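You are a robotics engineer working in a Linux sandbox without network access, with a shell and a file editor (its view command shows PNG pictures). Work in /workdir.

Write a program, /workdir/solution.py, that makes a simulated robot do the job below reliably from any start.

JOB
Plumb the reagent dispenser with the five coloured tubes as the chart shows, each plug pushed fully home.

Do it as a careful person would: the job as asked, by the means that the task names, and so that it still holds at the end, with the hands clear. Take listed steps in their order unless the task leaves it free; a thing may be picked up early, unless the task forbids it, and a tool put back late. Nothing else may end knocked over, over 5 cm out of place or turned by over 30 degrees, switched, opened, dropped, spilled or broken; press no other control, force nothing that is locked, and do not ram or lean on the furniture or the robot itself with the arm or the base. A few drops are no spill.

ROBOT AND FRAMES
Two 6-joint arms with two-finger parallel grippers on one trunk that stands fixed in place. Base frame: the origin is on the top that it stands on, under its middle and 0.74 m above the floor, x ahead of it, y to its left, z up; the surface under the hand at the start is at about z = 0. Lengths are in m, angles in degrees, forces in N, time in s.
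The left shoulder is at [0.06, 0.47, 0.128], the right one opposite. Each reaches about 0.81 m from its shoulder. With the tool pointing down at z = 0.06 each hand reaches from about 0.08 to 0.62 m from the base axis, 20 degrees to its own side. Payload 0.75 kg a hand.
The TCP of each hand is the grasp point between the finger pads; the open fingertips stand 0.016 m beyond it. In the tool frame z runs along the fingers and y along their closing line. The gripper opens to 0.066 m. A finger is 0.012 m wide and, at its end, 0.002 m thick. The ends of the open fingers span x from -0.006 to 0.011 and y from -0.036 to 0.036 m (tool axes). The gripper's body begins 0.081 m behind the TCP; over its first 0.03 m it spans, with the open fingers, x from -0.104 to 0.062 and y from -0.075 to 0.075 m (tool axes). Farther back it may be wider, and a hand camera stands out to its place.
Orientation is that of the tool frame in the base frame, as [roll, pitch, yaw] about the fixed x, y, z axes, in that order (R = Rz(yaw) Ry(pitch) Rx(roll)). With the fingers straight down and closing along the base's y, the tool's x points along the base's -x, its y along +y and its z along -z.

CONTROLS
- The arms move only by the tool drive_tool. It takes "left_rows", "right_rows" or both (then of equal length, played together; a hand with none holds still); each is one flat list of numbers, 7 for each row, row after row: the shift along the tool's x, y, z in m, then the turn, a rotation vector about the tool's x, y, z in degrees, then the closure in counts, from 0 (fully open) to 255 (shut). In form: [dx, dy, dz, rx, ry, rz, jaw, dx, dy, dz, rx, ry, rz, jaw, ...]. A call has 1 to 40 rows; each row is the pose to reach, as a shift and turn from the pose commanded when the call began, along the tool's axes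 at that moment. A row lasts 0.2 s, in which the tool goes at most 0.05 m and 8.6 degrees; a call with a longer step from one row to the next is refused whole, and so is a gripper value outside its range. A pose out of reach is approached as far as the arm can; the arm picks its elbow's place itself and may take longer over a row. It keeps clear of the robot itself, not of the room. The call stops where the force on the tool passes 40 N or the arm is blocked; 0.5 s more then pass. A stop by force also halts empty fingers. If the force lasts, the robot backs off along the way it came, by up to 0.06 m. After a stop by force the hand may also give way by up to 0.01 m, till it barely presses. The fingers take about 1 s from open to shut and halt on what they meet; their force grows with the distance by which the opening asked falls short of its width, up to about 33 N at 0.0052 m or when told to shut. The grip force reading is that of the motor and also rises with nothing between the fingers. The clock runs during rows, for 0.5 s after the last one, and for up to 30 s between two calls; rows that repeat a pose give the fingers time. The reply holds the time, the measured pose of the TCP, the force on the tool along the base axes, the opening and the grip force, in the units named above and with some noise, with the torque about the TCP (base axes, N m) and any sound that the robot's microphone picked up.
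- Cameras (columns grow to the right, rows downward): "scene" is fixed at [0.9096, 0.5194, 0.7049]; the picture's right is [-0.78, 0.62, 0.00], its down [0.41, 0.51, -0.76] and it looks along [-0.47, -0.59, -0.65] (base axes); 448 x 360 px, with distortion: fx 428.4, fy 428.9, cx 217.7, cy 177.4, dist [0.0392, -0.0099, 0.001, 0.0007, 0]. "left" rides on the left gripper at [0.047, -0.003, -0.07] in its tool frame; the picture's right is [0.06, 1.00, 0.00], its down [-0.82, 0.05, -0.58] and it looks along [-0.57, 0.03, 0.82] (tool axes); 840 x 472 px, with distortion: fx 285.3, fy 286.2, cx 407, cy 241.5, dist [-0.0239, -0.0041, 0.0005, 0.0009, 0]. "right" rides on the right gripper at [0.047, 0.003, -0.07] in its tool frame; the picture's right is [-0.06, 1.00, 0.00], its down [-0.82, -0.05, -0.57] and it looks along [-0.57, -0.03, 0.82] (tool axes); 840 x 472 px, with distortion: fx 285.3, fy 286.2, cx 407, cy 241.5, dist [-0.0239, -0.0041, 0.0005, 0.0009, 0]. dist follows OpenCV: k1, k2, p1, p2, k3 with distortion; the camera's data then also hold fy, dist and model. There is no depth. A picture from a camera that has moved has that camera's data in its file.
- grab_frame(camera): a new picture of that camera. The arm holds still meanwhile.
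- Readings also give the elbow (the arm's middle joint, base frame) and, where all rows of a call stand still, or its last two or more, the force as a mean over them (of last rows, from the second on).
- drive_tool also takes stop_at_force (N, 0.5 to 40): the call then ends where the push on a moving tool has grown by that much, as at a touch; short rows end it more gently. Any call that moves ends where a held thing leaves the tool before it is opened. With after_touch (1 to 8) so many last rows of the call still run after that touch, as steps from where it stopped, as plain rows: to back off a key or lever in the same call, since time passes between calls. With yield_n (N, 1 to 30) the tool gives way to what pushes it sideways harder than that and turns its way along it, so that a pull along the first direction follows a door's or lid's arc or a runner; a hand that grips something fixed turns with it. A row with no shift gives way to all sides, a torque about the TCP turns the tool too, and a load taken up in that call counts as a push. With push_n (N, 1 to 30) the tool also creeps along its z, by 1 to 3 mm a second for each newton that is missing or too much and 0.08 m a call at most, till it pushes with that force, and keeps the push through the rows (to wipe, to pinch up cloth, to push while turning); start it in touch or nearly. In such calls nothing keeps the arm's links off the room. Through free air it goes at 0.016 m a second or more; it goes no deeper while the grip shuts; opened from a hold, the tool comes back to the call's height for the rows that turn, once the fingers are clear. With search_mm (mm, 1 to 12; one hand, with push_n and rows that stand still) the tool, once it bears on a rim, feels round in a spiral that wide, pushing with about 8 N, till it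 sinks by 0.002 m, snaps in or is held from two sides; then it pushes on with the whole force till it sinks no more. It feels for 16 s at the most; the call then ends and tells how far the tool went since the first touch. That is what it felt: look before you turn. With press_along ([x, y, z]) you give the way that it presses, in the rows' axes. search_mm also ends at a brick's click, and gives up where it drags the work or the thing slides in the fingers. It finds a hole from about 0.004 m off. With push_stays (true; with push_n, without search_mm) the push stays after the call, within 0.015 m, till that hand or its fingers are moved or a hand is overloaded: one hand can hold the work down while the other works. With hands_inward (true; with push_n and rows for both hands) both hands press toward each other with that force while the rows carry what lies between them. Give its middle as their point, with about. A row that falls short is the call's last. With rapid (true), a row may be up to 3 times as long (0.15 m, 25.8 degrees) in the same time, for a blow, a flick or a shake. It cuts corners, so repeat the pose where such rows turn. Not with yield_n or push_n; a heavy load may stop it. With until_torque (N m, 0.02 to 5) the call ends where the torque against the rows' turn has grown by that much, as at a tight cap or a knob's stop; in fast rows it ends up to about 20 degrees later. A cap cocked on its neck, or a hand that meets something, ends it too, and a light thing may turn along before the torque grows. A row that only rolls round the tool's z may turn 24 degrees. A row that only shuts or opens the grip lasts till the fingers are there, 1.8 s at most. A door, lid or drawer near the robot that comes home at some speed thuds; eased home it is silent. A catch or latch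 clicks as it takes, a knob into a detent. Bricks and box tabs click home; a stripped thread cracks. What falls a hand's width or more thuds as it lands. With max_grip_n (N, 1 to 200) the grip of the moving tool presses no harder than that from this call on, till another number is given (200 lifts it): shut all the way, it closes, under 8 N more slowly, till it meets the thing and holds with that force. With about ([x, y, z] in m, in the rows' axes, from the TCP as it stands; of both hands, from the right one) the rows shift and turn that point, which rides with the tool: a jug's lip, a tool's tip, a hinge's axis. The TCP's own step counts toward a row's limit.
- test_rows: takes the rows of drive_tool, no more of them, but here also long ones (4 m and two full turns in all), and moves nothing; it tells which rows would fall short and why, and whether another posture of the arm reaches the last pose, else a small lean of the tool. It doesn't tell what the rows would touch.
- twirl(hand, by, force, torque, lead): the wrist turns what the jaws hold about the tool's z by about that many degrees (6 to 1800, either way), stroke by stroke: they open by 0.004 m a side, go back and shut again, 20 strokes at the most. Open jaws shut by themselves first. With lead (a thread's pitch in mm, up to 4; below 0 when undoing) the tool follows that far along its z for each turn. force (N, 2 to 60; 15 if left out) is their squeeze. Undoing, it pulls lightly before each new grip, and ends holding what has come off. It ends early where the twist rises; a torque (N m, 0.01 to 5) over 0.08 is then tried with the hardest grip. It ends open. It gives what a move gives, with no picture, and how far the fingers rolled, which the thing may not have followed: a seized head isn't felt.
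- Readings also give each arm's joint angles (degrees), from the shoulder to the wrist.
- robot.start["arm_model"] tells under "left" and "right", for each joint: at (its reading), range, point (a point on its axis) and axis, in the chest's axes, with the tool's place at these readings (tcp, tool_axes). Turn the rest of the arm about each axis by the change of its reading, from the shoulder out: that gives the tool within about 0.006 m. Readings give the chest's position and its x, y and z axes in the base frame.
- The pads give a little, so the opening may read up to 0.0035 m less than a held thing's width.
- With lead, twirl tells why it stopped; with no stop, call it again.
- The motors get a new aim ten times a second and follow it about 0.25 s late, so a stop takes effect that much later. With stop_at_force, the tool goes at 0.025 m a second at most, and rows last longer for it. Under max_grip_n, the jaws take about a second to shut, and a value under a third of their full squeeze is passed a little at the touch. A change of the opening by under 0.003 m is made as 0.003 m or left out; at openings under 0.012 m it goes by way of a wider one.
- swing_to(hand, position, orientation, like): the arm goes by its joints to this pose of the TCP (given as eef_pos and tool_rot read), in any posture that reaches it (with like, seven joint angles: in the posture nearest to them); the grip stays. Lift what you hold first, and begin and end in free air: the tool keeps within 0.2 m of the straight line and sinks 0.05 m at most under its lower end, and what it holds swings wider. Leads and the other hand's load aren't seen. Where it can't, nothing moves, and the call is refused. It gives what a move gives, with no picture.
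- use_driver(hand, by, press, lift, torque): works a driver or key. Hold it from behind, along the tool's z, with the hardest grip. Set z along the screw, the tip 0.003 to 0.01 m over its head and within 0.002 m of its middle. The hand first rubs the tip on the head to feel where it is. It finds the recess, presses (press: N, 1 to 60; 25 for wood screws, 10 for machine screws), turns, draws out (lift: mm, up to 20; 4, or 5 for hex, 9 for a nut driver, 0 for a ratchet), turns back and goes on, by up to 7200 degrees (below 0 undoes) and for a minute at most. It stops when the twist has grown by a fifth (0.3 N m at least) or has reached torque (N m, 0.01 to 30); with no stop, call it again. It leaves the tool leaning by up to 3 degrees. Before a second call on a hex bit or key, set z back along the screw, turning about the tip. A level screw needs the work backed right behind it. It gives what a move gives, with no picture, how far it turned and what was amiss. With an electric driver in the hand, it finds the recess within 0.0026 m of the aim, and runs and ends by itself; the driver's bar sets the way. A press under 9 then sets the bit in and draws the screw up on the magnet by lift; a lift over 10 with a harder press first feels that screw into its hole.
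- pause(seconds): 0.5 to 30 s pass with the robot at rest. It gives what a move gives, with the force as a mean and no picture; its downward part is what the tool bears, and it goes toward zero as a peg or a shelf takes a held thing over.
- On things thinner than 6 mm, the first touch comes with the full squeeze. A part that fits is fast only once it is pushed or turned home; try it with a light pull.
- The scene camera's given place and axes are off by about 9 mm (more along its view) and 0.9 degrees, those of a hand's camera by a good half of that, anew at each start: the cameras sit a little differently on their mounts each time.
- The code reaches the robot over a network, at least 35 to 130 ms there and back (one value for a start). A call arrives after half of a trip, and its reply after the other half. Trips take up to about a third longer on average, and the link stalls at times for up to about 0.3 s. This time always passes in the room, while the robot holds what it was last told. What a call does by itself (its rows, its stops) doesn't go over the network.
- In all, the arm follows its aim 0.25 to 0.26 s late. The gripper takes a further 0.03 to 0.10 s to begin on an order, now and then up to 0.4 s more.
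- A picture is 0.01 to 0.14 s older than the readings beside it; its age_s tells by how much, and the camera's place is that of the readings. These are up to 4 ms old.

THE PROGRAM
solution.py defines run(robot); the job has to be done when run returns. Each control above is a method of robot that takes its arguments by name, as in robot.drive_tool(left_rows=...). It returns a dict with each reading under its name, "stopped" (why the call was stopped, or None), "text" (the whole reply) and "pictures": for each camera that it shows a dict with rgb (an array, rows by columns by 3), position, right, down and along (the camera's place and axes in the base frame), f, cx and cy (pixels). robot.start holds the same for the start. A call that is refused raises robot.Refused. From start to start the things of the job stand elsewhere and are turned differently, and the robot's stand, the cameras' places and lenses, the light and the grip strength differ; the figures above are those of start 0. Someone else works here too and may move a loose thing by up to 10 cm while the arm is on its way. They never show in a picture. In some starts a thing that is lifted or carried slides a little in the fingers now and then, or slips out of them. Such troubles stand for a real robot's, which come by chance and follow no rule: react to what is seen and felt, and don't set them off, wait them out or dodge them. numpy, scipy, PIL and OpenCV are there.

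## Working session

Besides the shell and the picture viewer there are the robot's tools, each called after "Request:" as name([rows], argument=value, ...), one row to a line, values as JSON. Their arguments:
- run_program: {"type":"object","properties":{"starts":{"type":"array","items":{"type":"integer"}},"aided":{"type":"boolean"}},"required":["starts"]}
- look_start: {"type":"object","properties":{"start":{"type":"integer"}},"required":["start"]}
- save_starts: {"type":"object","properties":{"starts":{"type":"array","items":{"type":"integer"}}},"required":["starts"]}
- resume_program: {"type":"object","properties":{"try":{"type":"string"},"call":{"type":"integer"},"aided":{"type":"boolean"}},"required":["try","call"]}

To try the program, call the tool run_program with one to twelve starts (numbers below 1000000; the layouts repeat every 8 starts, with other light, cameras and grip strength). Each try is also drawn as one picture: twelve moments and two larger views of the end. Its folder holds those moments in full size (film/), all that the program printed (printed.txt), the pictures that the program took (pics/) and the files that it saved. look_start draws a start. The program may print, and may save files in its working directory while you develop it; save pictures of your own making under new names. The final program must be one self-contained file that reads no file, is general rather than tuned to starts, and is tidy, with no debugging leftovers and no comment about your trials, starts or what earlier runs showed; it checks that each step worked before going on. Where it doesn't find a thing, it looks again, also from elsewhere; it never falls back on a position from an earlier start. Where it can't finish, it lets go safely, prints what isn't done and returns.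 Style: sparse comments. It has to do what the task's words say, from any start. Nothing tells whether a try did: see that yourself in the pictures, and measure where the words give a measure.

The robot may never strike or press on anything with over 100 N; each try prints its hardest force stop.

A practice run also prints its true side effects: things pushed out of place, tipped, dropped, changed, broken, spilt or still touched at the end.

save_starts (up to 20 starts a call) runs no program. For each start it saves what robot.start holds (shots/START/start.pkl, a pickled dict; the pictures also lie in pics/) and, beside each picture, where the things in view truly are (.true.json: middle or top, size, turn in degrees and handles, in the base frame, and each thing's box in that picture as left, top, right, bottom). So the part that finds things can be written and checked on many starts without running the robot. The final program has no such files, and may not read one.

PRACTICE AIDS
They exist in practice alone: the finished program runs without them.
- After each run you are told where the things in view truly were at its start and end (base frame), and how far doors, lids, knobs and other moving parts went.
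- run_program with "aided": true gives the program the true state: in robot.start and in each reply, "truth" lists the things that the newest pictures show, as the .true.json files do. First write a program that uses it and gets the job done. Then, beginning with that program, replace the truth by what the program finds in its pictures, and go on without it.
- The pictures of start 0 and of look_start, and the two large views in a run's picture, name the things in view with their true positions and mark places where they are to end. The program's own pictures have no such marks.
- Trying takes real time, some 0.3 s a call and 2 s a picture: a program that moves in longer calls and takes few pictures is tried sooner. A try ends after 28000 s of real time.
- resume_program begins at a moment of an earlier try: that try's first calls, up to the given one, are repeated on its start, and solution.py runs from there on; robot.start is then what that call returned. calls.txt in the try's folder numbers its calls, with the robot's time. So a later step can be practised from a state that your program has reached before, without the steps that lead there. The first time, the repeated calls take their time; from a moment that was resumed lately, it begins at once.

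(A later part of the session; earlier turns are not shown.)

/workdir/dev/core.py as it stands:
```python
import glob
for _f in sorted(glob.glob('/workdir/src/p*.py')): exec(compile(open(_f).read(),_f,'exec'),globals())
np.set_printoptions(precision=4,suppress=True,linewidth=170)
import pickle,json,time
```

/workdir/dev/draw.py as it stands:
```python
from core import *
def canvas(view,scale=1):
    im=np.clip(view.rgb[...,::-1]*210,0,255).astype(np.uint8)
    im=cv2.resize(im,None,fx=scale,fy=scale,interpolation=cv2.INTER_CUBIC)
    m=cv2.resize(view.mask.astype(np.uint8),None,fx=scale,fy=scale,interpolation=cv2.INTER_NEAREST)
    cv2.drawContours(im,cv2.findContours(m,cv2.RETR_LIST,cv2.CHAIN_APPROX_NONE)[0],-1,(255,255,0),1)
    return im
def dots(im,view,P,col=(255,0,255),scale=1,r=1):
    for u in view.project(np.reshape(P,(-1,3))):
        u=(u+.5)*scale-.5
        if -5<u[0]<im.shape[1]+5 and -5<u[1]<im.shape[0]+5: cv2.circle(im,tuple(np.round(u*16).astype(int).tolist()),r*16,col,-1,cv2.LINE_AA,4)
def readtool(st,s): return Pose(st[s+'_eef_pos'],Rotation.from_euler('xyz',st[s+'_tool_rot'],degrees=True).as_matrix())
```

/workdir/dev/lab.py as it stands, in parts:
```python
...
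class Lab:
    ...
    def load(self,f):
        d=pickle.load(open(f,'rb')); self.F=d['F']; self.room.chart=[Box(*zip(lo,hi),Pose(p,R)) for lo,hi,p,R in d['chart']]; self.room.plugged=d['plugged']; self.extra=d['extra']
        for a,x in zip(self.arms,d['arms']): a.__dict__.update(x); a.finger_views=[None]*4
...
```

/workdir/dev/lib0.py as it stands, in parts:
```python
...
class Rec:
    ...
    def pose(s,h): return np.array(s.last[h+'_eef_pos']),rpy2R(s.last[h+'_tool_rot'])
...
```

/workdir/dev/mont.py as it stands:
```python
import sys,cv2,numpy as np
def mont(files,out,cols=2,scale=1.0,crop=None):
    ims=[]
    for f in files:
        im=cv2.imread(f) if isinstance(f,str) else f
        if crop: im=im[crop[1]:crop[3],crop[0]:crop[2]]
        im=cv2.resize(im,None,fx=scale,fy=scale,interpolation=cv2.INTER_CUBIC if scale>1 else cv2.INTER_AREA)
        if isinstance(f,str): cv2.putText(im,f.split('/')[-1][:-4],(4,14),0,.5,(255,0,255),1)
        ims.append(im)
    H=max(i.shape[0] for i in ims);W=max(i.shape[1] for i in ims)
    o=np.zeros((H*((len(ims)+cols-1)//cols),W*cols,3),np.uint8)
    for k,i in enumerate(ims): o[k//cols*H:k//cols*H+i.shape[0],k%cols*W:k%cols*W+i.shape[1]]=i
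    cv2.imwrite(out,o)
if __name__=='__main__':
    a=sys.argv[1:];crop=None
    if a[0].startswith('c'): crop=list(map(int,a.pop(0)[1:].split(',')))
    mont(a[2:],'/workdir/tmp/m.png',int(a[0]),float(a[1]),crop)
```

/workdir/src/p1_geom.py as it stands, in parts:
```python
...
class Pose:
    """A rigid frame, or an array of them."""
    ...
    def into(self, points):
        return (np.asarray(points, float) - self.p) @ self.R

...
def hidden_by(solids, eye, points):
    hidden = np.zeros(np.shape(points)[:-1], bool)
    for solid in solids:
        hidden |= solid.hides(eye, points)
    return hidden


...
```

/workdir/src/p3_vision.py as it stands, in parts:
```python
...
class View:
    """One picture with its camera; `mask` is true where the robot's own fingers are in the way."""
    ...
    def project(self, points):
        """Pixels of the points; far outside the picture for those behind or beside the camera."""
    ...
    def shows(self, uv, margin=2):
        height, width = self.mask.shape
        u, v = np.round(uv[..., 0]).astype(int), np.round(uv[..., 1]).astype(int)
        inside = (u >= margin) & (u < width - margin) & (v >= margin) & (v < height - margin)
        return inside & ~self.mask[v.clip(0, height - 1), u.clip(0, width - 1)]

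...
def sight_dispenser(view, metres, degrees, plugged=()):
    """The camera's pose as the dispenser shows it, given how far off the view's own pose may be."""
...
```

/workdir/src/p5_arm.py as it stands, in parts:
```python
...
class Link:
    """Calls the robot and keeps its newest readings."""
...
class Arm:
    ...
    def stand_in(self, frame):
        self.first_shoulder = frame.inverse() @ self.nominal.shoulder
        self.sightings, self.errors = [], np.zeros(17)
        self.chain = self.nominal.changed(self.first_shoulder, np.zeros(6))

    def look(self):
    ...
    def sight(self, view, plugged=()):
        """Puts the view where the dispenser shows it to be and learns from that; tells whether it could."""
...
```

View /workdir/tmp/m.png

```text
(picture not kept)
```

View /workdir/runs/015_start1/m.png

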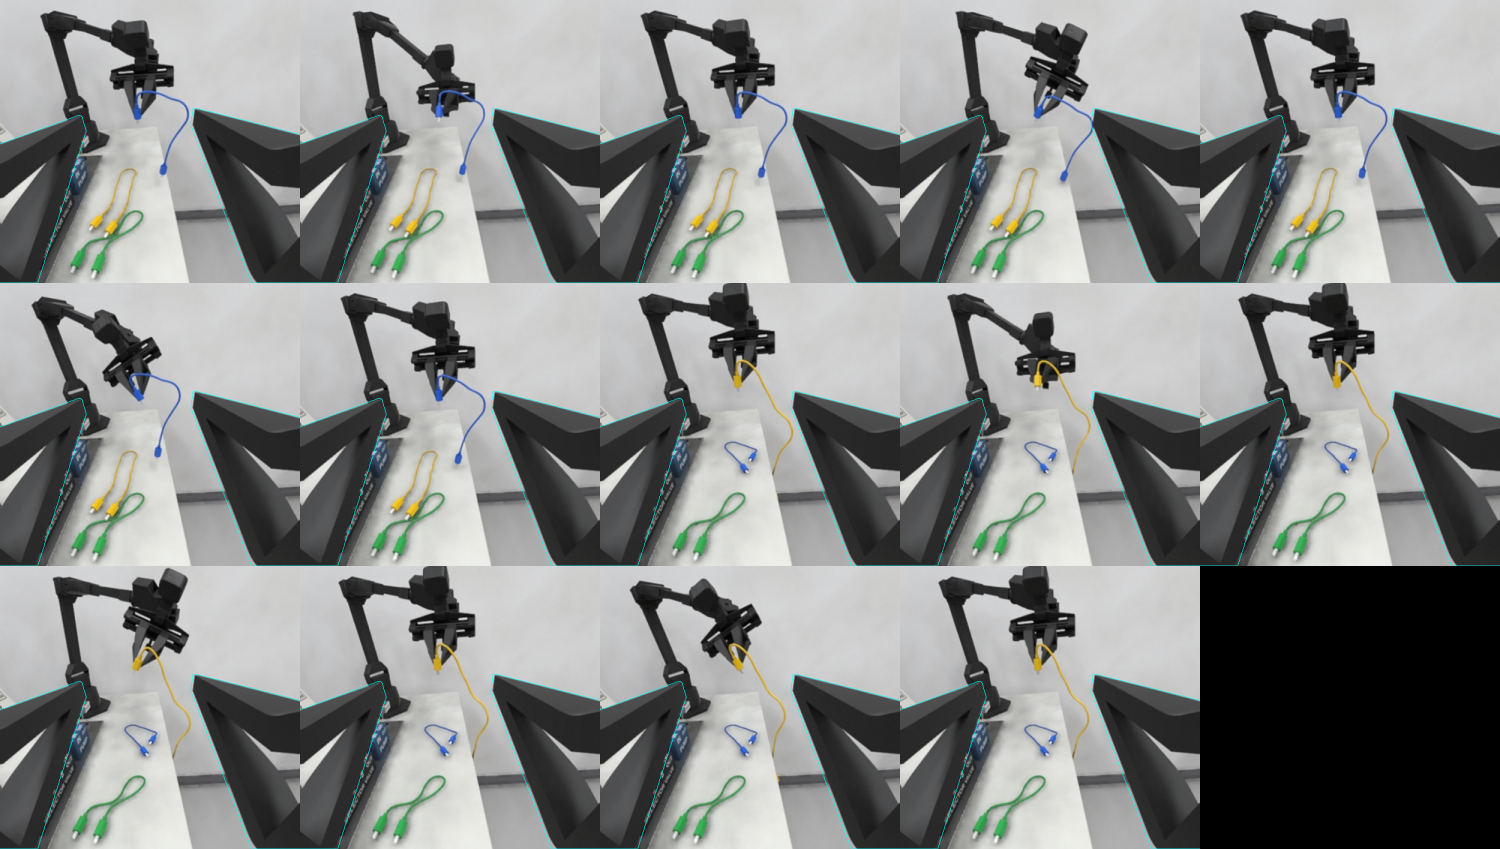

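View /workdir/runs/014_start1/m.png

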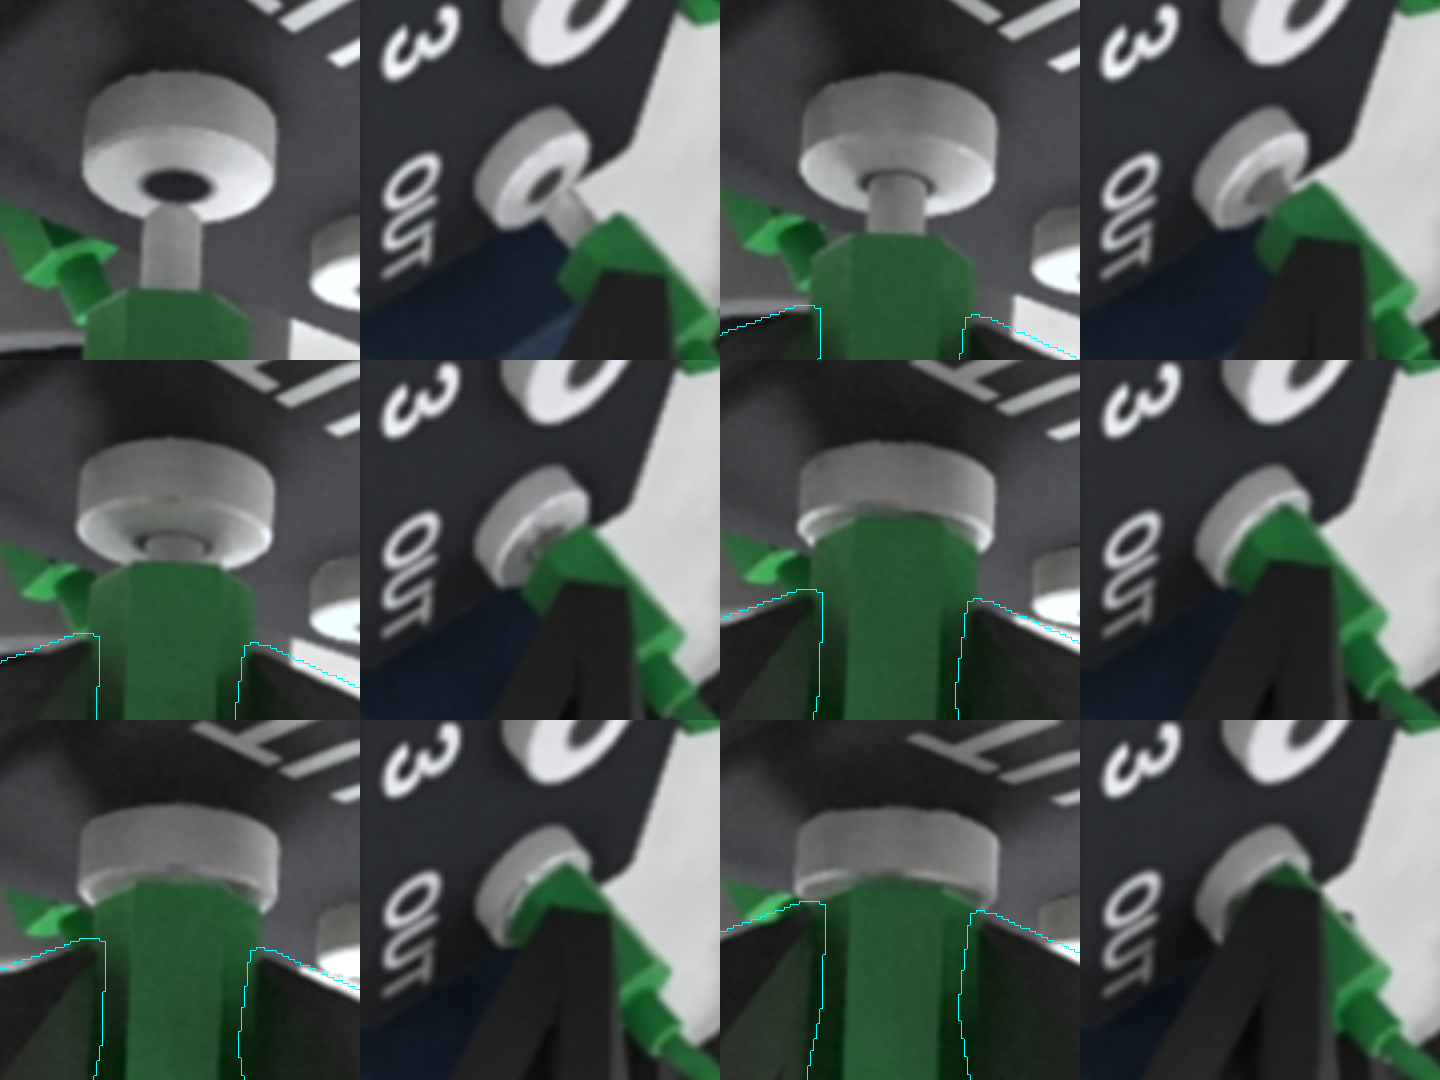

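View /workdir/runs/012_start1/m.png

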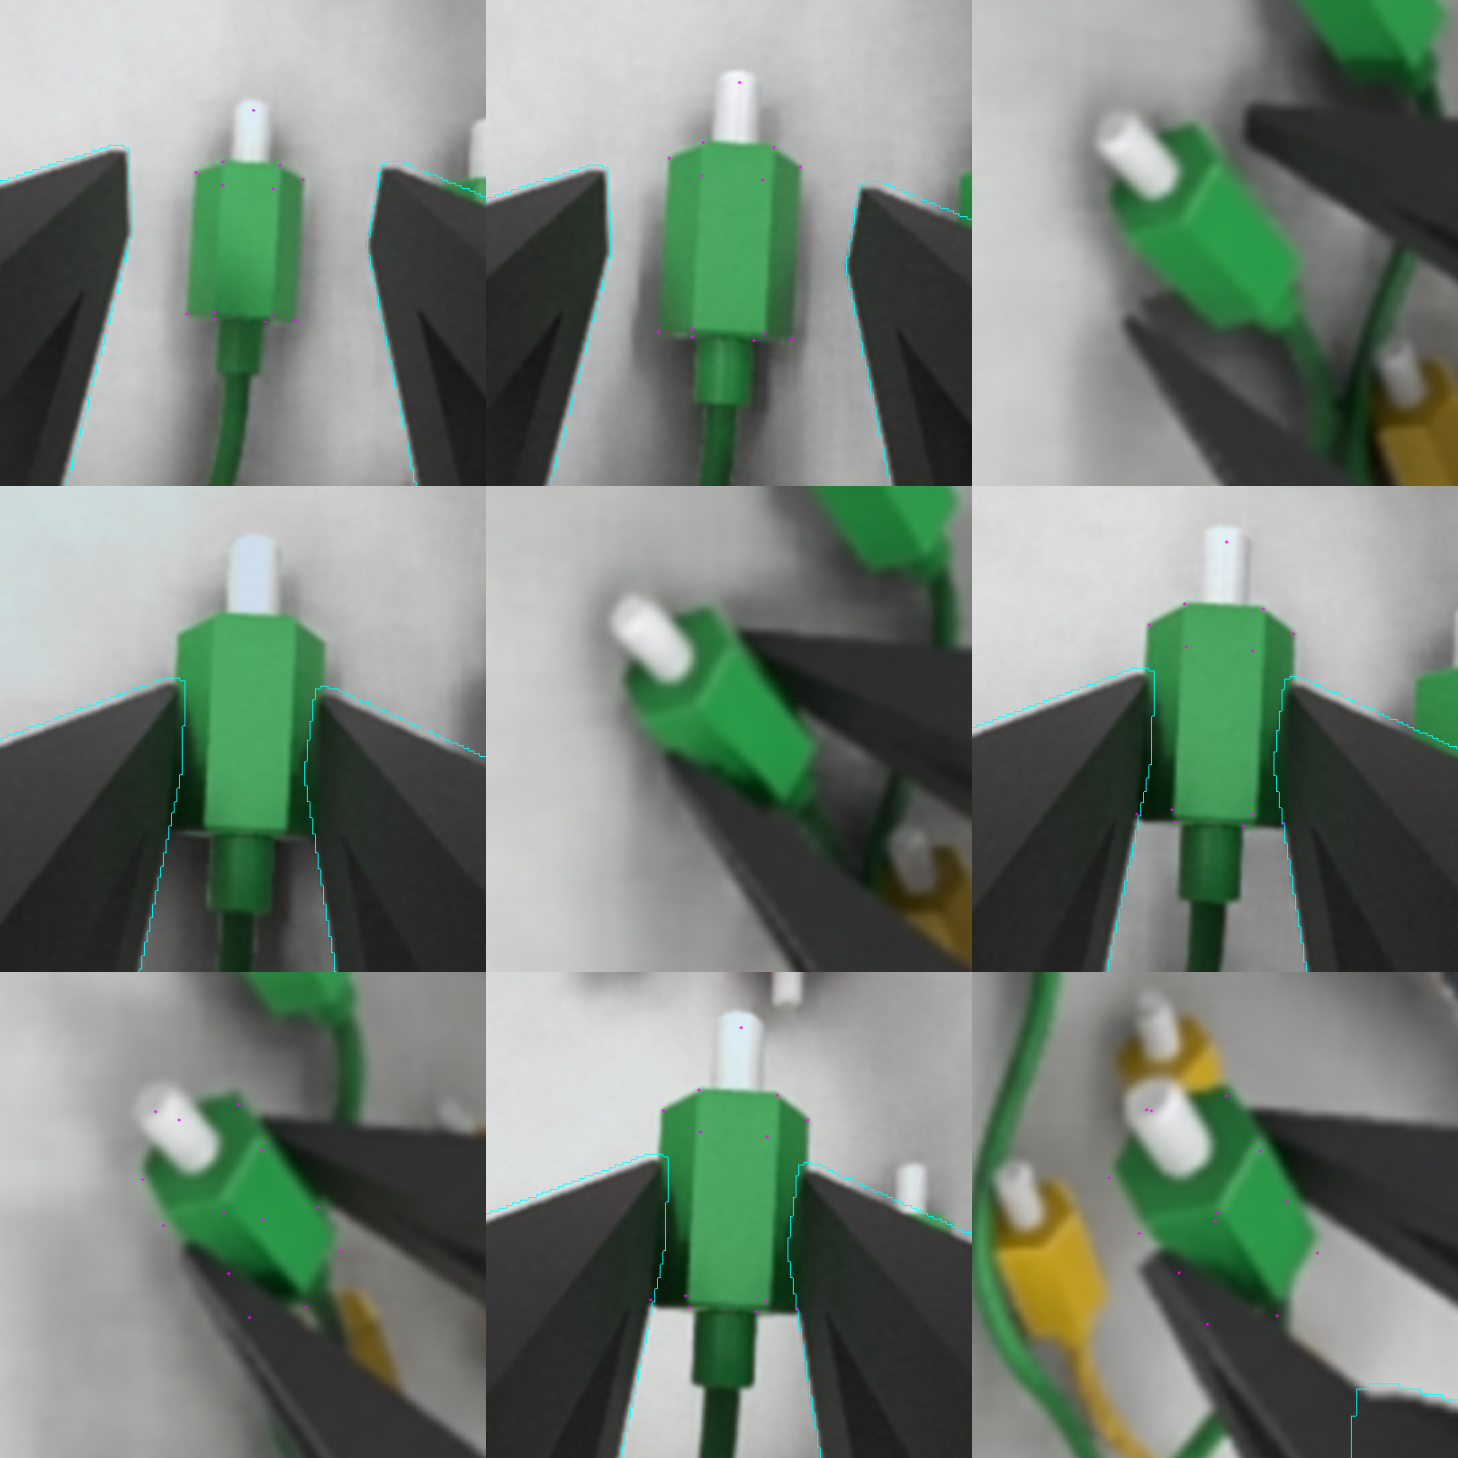

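```bash
cd /workdir; cat runs/015_start1/printed.txt | head -40; cat runs/014_start1/printed.txt | cut -c1-230
```

```text
blue up [(array([ -2.,  51., 141.]), 12)] [array([-9., 63., 14.])]
blue +x [(array([ 16.,  48., 154.]), 14)] [array([29., 61., 24.])]
blue back [(array([  2.,  45., 153.]), 12)] [array([-5., 61., 23.])]
blue +y [(array([ 10.,  50., 170.]), 17)] [array([ 1., 73., 40.])]
blue back [(array([  1.,  46., 156.]), 12)] [array([-5., 61., 25.])]
blue -y [(array([ -3.,  36., 142.]), 11)] [array([-5., 46., 14.])]
blue back [(array([ -3.,  36., 162.]), 14)] [array([-5., 57., 31.])]
yellow up [(array([ -2.,  75., 310.]), 9)] [array([-14.,  70., 107.])]
yellow +x [(array([  2.,  73., 317.]), 10)] [array([ 10.,  67., 112.])]
yellow back [(array([  5.,  74., 320.]), 10)] [array([ -8.,  64., 114.])]
yellow +y [(array([  2.,  69., 336.]), 9)] [array([ -8.,  68., 129.])]
yellow back [(array([  1.,  74., 323.]), 10)] [array([-10.,  65., 116.])]
yellow -y [(array([  1.,  78., 313.]), 12)] [array([-11.,  58., 108.])]
yellow back [(array([ -0.,  74., 322.]), 10)] [array([-10.,  65., 116.])]
hover [-0.6 -0.6 13.7  0.  -0.  -0.1] t=103.4 stop=None F=[-1.4, 2.2, -1.6] w=0.0148 g=26.3 left joints allow a turn about the tool's z of: [50.0, -290.0] [-0.02, -0.14, 0.02]
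10 [ 0.  -1.  10.8  0.2 -0.1 -0. ] t=104.5 stop=None F=[0.0, -1.4, 1.8] w=0.0148 g=25.8 left joints allow a turn about the tool's z of: [50.0, -290.0] [0.08, 0.03, -0.08]
7 [-0.8 -1.1  9.6 -0.   0.1 -0.1] t=105.7 stop=None F=[-0.2, -1.6, 3.7] w=0.0148 g=25.9 left joints allow a turn about the tool's z of: [50.0, -290.0] [0.07, 0.1, -0.04]
4 [-0.6 -1.   7.8 -0.1  0.2 -0.2] t=106.8 stop=None F=[0.1, 2.5, 6.7] w=0.0148 g=25.8 left joints allow a turn about the tool's z of: [50.0, -290.0] [0.14, 0.11, -0.07]
0 [-0.6 -0.8  5.9 -0.2  0.3 -0.1] t=108.2 stop=None F=[1.6, 2.2, 9.9] w=0.0148 g=25.9 left joints allow a turn about the tool's z of: [50.0, -290.0] [0.18, 0.14, -0.13]
-4 [-0.7 -0.6  4.5 -0.5  0.5 -0.1] t=109.3 stop=None F=[-0.5, 6.1, 15.0] w=0.0148 g=26.4 left joints allow a turn about the tool's z of: [50.0, -290.0] [0.3, 0.02, -0.04]
-8 [-0.6 -0.5  0.2 -0.8  0.6 -0.2] t=110.6 stop=None F=[0.6, 5.6, 16.1] w=0.0148 g=26.1 left joints allow a turn about the tool's z of: [50.0, -300.0] heard: snap [0.21, 0.08, -0.13]
-12 [-0.6 -0.4 -0.  -1.2  0.7 -0.3] t=111.8 stop=None F=[-0.3, 10.7, 21.0] w=0.0148 g=26.2 left joints allow a turn about the tool's z of: [50.0, -300.0] [0.32, -0.04, 0.03]
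-16 [-0.9 -0.6 -0.3 -1.6  0.9 -0.4] t=113.1 stop=None F=[-1.8, 15.3, 25.7] w=0.0148 g=26.1 left joints allow a turn about the tool's z of: [50.0, -300.0] [0.32, 0.0, 0.03]
-20 [-1.2 -1.  -1.6 -1.9  1.1 -0.4] t=114.3 stop=None F=[-3.6, 17.3, 29.1] w=0.0148 g=26.0 left joints allow a turn about the tool's z of: [50.0, -300.0] [0.31, 0.1, 0.06]
-26 [-2.2 -1.7 -5.5 -2.3  1.5 -0.7] t=115.6 stop=None F=[-2.8, 18.3, 31.2] w=0.0148 g=26.8 left joints allow a turn about the tool's z of: [40.0, -300.0] [0.18, 0.24, -0.2]
```

```bash
cd /workdir/dev; python - <<'E'
from lab import *
st=pickle.load(open('../shots/3/start.pkl','rb'))
for s in SIDES:
    m=st['arm_model'][s]; print(s,np.array(m['range']).T,np.array(m['axis']).round(2).tolist())
E
python reach.py
```

```text
left [[-175. -104.    0.    2. -175. -105. -175.]
 [ 175.   70.    0.  178.  175.  126.  175.]] [[0.0, 0.0, -1.0], [0.88, 0.48, 0.0], [0.0, 0.0, 0.0], [0.88, 0.48, 0.0], [-0.46, 0.84, -0.28], [0.88, 0.48, -0.0], [0.01, -0.02, 1.0]]
right [[-175. -104.    0.    2. -175. -105. -175.]
 [ 175.   70.    0.  178.  175.  126.  175.]] [[0.0, 0.0, 1.0], [-0.77, 0.64, 0.0], [0.0, 0.0, 0.0], [-0.77, 0.64, 0.0], [0.62, 0.75, 0.23], [-0.77, 0.64, 0.0], [-0.01, -0.01, -1.0]]
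                                            -180     -90      0        90
left  valve 1                  B53          |..                     ....03jjj....|
left  valve 1                  B65          |..                     ......1j.....|
left  valve 1                  A40          |..                      ....01j1....|
left  valve 1                  A55          |..                     ......jjj....|
left  valve 2   v1             B53          |...                   ....378jjj1...|
left  valve 2   v1             B65          |...                   j...0.02j0....|
left  valve 2   v1             A40          |...                   ....1579j7....|
left  valve 2   v1             A55          |...                   .......jjj....|
left  valve 3   v2             B53          |....                  ...43236jj3...|
left  valve 3   v2             B65          |....                  ........30....|
left  valve 3   v2             A40          |....                 ....4787997....|
left  valve 3   v2             A55          |....                  ........jj....|
left  valve 3   vUT            B53          |....                  .....2..jj....|
left  valve 3   vUT            B65          |....                  ..............|
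left  valve 3   vUT            A40          |....                 .....131.......|
left  valve 3   vUT            A55          |....                  ........jj....|
left  valve OUT v3             B53          |.....                ...343234jj3...|
left  valve OUT v3             B65          |.....                ...............|
left  valve OUT v3             A40          |......              ....55000287....|
left  valve OUT v3             A55          |.....                ...331113jj....|
right valve OUT v3             B53          |.....jjj.2.....                   ..|
right valve OUT v3             B65          |......j.......j                   ..|
right valve OUT v3             A40          |......j........                   ..|
right valve OUT v3             A55          |.....jjj.......                   ..|
right pump IN   v3,v2,vUT      B53          |....40j.0.0..                       |
right pump IN   v3,v2,vUT      B65          |.....0j......                       |
right pump IN   v3,v2,vUT      A40          | ...22j10101                        |
right pump IN   v3,v2,vUT      A55          |.....0jj.....                       |
left  pump IN   pUT,nle        B53          |........           ...........jjj...|
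left  pump IN   pUT,nle        B65          |.......             ...........j....|
left  pump IN   pUT,nle        A40          |.........         ........1.0..j....|
left  pump IN   pUT,nle        A55          |.......j           j...........j....|
right pump OUT  v3,v2          B53          |  ..07778987                        |
right pump OUT  v3,v2          B65          | ....0jj4343                        |
right pump OUT  v3,v2          A40          |   .29j9.0.                         |
right pump OUT  v3,v2          A55          |  ...0j3...3                        |
right pump OUT  pIN            B53          |  .......2..                        |
right pump OUT  pIN            B65          | .....jj.2..                        |
right pump OUT  pIN            A40          |   ...j.141                         |
right pump OUT  pIN            A55          |  ....j..0..                        |
left  pump OUT  nle,pIN        B53          |.........j        j.32.........jj...|
left  pump OUT  nle,pIN        B65          |........j          j32.........j....|
left  pump OUT  nle,pIN        A40          |..........jjj  jj...3211.......j1...|
left  pump OUT  nle,pIN        A55          |........jj        j.32.........j....|
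right nozzle                   B53          |                                    |
right nozzle                   B65          |    ..5789                          |
right nozzle                   A40          |                                    |
right nozzle                   A55          |     .799                           |
left  bottle C                 B53          |                          ........  |
left  bottle C                 B65          |                         ....jj.... |
left  bottle C                 A40          |                            ..j..   |
left  bottle C                 A55          |                          ......... |
right bottle B  bA,bC          B53          |999jj1...4...15899jjjjjjjjj4...15899|
right bottle B  bA,bC          B65          |9998j....3....489jjjjjjjjjjj....4899|
right bottle B  bA,bC          A40          |9999j1.03830.1599999jjjj.03830.15999|
right bottle B  bA,bC          A55          |999jj0...4...0589jjjjjjjjjj4...05899|
```

```bash
cd /workdir/dev; python - <<'E'
import json,glob
for n in range(8):
  seen=0
  for m in range(n,36,8):
    for f in sorted(glob.glob(f'../shots/{m}/pics/*.true.json')):
        for t in json.load(open(f))['things']:
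            if 'chart' in t['name'] and not seen: print(n,m,t); seen=1
E
ls ../runs/007_start2/pics | head -60; ls ../runs/002_start2/pics | head -30; cat ../runs/010_start1/printed.txt | head -30
```

```text
0 16 {'name': 'tubing chart', 'centre': [0.193, 0.145, 0.133], 'size': [0.42, 0.193, 0.265], 'yaw': 80.0, 'tilt': 0, 'foot_top_z': [0.0, 0.265], 'box': [111, -54, 885, 153]}
2 2 {'name': 'tubing chart', 'centre': [0.171, 0.101, 0.133], 'size': [0.42, 0.193, 0.265], 'yaw': 86.0, 'tilt': 0, 'foot_top_z': [0.0, 0.265], 'box': [77, -49, 790, 56]}
3 3 {'name': 'tubing chart', 'centre': [0.188, 0.148, 0.133], 'size': [0.42, 0.193, 0.265], 'yaw': 89.0, 'tilt': 0, 'foot_top_z': [0.0, 0.265], 'box': [136, -57, 885, 159]}
4 20 {'name': 'tubing chart', 'centre': [0.205, -0.007, 0.133], 'size': [0.42, 0.193, 0.265], 'yaw': 87.0, 'tilt': 0, 'foot_top_z': [0.0, 0.265], 'box': [-59, -66, 577, 113]}
000_left.json
000_left.png
000_right.json
000_right.png
000_scene.json
000_scene.png
001_left.json
001_left.png
002_right.json
002_right.png
007_left.json
007_left.png
009_left.json
009_left.png
012_left.json
012_left.png
014_left.json
014_left.png
017_left.json
017_left.png
019_left.json
019_left.png
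021_left.json
021_left.png
023_left.json
023_left.png
026_left.json
026_left.png
028_left.json
028_left.png
030_left.json
030_left.png
032_left.json
032_left.png
035_left.json
035_left.png
037_left.json
037_left.png
039_left.json
039_left.png
042_left.json
042_left.png
044_left.json
044_left.png
046_left.json
046_left.png
048_left.json
048_left.png
051_left.json
051_left.png
053_left.json
053_left.png
055_left.json
055_left.png
058_left.json
058_left.png
060_left.json
060_left.png
062_left.json
062_left.png
000_left.json
000_left.png
000_right.json
000_right.png
000_scene.json
000_scene.png
001_scene.json
001_scene.png
003_right.json
003_right.png
005_left.json
005_left.png
007_left.json
007_left.png
010_left.json
010_left.png
012_left.json
012_left.png
014_left.json
014_left.png
016_left.json
016_left.png
019_left.json
019_left.png
021_left.json
021_left.png
023_left.json
023_left.png
027_right.json
027_right.png
found [-0.004 -0.034  0.   ] 2.0 20.59099
left 0 True [23.6 15.8 -5.7] [ 1.5  -2.15 -1.51]
left 1 True [ 3.  -1.4 -2.1] [ 0.25 -0.34  0.15]
left 2 True [-1.2 -1.3  0.2] [ 0.29 -0.37 -0.05]
left 3 True [ 0.3 -0.8  0.2] [ 0.28 -0.04 -0.  ]
left 4 True [-0.1  0.2 -0.2] [ 0.04  0.03 -0.05]
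left 5 True [ 0.2  0.4 -0.5] [ 0.01 -0.02  0.1 ]
[ 0.18  0.03 -2.53 -0.69 -1.16] [0.058  0.4673 0.1276]
found [-0.016 -0.034 -0.   ] -2.0 28.72929
right 0 True [19.4 25.6 -1.6] [ 0.93 -0.99 -2.27]
right 1 True [-0.7 -0.3 -0.9] [-0.11 -0.15 -0.03]
right 2 True [-0.4  0.2 -0.4] [-0.1  -0.2   0.06]
right 3 True [-0.6 -0.5 -1.1] [-0.08 -0.21 -0.08]
right 4 True [-0.6 -0.8 -1. ] [-0.05 -0.25 -0.05]
right 5 True [ 0.  -0.3 -0.2] [-0.16  0.01  0.06]
[ 0.42 -0.07 -0.42 -2.36  0.94] [ 0.0489 -0.4685  0.1281]
red [ 0.2188 -0.099   0.0073] 80.0 2.36
red [ 0.2487 -0.1111  0.0093] 74.0 2.36
orange [ 0.2878 -0.2013  0.0214] 74.0 1.6
orange [ 0.3214 -0.2121  0.0079] 71.0 1.44
yellow [0.2197 0.0487 0.0073] -115.0 3.75
yellow [0.2519 0.0339 0.0073] -116.0 3.5
yellow [ 0.1356 -0.1816  0.1127] -117.0 1.71
yellow [ 0.1285 -0.1871  0.1146] -156.0 1.05
green [ 0.2077 -0.0244  0.007 ] -101.0 2.81
green [ 0.2428 -0.0312  0.0075] -100.0 2.46
blue [0.3334 0.2026 0.0073] -99.0 1.83
blue [ 0.1425 -0.1045  0.1178] -55.0 1.64
blue [0.2984 0.2075 0.0068] -98.0 1.61
```

```bash
cd /workdir/dev; python mont.py 5 0.42 $(ls ../runs/007_start2/pics/*left.png | head -25); cat collect.py | head -40
```

```text
from core import *
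def run(robot):
    st=robot.start; last=dict(st); log=[]
    bx=[t for t in st['truth'] if 'bottle' in t['name'] or 'chart' in t['name']][0]
    F=Pose([.125,.05,0]) if bx['centre'][0]<.13 else Pose([.375,0,0])
    W=[s.placed(F) for s in DISPENSER]+[MAST,Box((-1,1),(-1,1),(-1,.015))]
    if F.p[0]>.2: W+=[Box((-.2,0),(-.15,.4),(-.1,.31),Pose([.3,0,0],ry(-26)))]
    ch={s:Chain(st,s) for s in SIDES}; rng=np.random.default_rng(int(st['left_eef_pos'][0]*1e4))
    Q=lambda s:np.array(last[s+'_joint angles'])[REAL_JOINTS]
    def clear(s,q,other=None):
        c,r=ch[s].spheres(q,.066); d=(distance_to(W,c)-r).min(-1)
        o='left' if s=='right' else 'right'; c2,r2=ch[o].spheres(Q(o),.066)
        return np.minimum(np.minimum(d,distance_to(W,ch[s].tool(q).p)-.03),(norm(c[...,None,:]-c2)-r[:,None]-r2).min((-1,-2))-.02)
    def go(s,q):
        t=ch[s].tool(q)
        r=robot.swing_to(hand=s,position=t.p.tolist(),orientation=Rotation.from_matrix(t.R).as_euler('xyz',degrees=True).tolist(),like=np.insert(q,2,0).tolist()); last.update(r)
    def look(s):
        r=robot.grab_frame(camera=s); log.append(dict(side=s,pic=r['pictures'][s],st={k:v for k,v in last.items() if k not in('pictures','text')},truth=r.get('truth')))
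    park={s:ch[s].solve(Pose([.38,.42*(1 if s=='left' else -1),.25],ry(170))) for s in SIDES}
    for s in SIDES: look(s)
    for s in SIDES: go(s,park[s])
    for s in SIDES:
        n=0
        for it in range(20000):
            y=rng.uniform(-.15,.24) if s=='left' else rng.uniform(-.3,.12)
            aim=F.out([rng.uniform(0,.06),y,.05]); R=rz(rng.uniform(-180,180))@ry(rng.uniform(125,215))@rx(rng.uniform(-15,15))
            d=R@unit([-.3,0,.95]); eye=aim-d*rng.uniform(.14,.33); q=ch[s].solve(Pose(eye-R@[.047,0,-.07],R))
            if ch[s].slack(q)<2: continue
            path=np.linspace(Q(s),q,25)
            if clear(s,q)<.04 or clear(s,path)[3:].min()<.035: continue
            try: go(s,q)
            except robot.Refused as e: continue
            look(s); n+=1
            if n>=26 and clear(s,np.linspace(Q(s),park[s],25))[3:].min()>.035: break
        go(s,park[s])
    pickle.dump(dict(log=log,start=st,F=F.p),open('cal.pkl','wb'))
```

View /workdir/tmp/m.png

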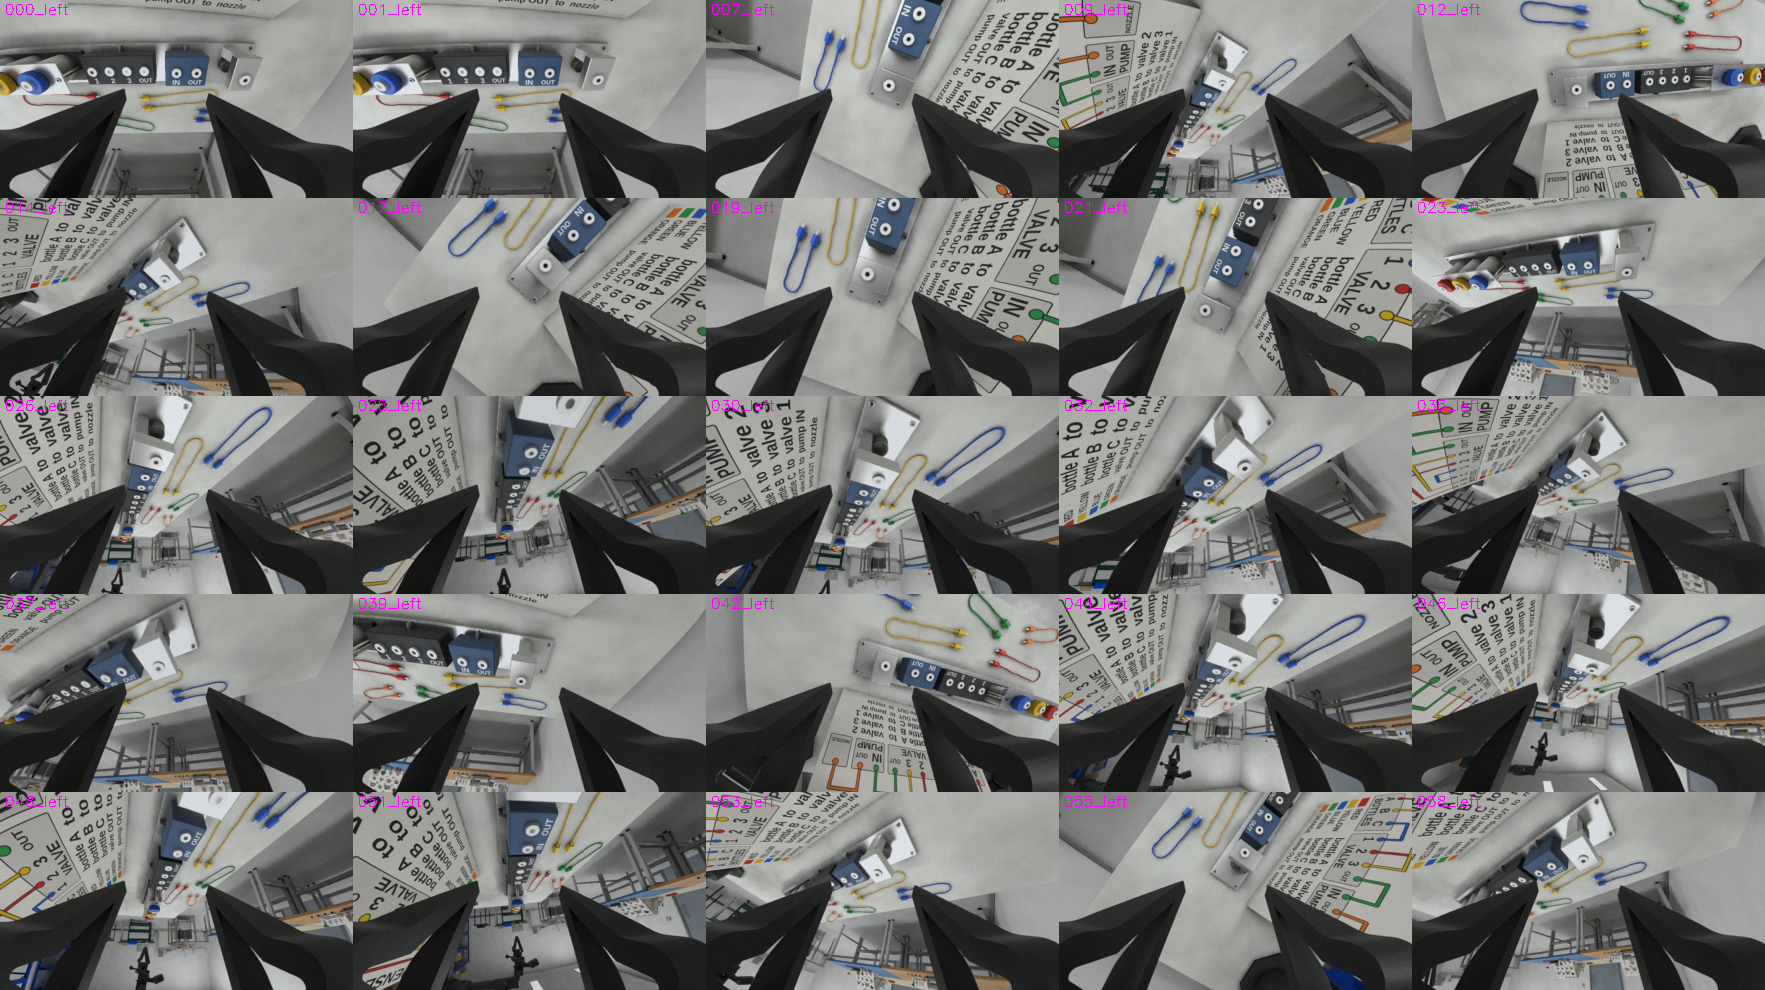

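```bash
cd /workdir/dev; cat > ch1.py <<'E'
from lab import *
import mont
d=pickle.load(open('../runs/007_start2/cal.pkl','rb'))
class Rob: start=d['start']
link=Link(Rob); arms={s:Arm(link,s) for s in SIDES}; views=[]
for a in arms.values(): a.stand_in(Pose(d['F']))
for e in d['log']:
    a=arms[e['side']]; link.readings.update(e['st']); link.picture=lambda c:View(e['pic']); v=a.look()
    if len(a.sightings)<7: ok=a.sight(v)
    else:
        f=sight_dispenser(v,.002,.5); ok=f.found>120
        if ok: v.pose=f.frame
    if ok and len(a.sightings)>2: v.layers={}; views.append(v)
print(len(views))
def rect(lean,x0,yaw=-4,res=.002,u=(-.23,.23),w=(-.02,.33)):
    C=Pose([.171-.375,.101,0],rz(yaw))@Pose([x0,0,0],ry(-lean))
    U,W=np.meshgrid(np.arange(*u,res),np.arange(*w,res)[::-1]); P=C.out(np.stack([0*U,U,W],-1)); ims=[]
    for v in views:
        if C.into(v.pose.p)[0]<.08: continue
        uv=v.project(P); ok=v.shows(uv)&~hidden_by(DISPENSER,v.pose.p,P); im=cv2.remap(v.rgb,*np.float32(uv).transpose(2,0,1),1); im[~ok]=np.nan; ims.append(im)
    return np.array(ims)
import warnings; warnings.simplefilter('ignore')
def cost(x):
    I=rect(*x,res=.004,u=(-.19,.19),w=(.02,.28)).mean(-1); return np.nanmean(np.abs(I-np.nanmedian(I,0)))
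from scipy.optimize import minimize
best=min(((cost((l,x,-4)),l,x) for l in (24,27,30) for x in (.085,.092,.099))); print(best)
r=minimize(lambda y:cost(y*[1,.003,1]),[best[1],best[2]/.003,-4],method='Nelder-Mead',options=dict(maxfev=70,initial_simplex=np.array([best[1],best[2]/.003,-4])+np.r_[np.zeros((1,3)),np.eye(3)])); x=r.x*[1,.003,1]; print(x,r.fun)
I=np.nan_to_num(np.nanmedian(rect(*x,res=.0005*2),0)); im=np.clip(I[...,::-1]*230,0,255).astype(np.uint8); cv2.imwrite('../tmp/chart.png',im); cv2.imwrite('../tmp/m.png',cv2.resize(im,None,fx=2,fy=2))
E
time python ch1.py
```

```text
50
(np.float32(0.051876236), 30, 0.099)
[30.0762  0.0989 -3.4888] 0.04573194682598114
real	1m0.984s
user	0m59.506s
sys	0m1.683s
```

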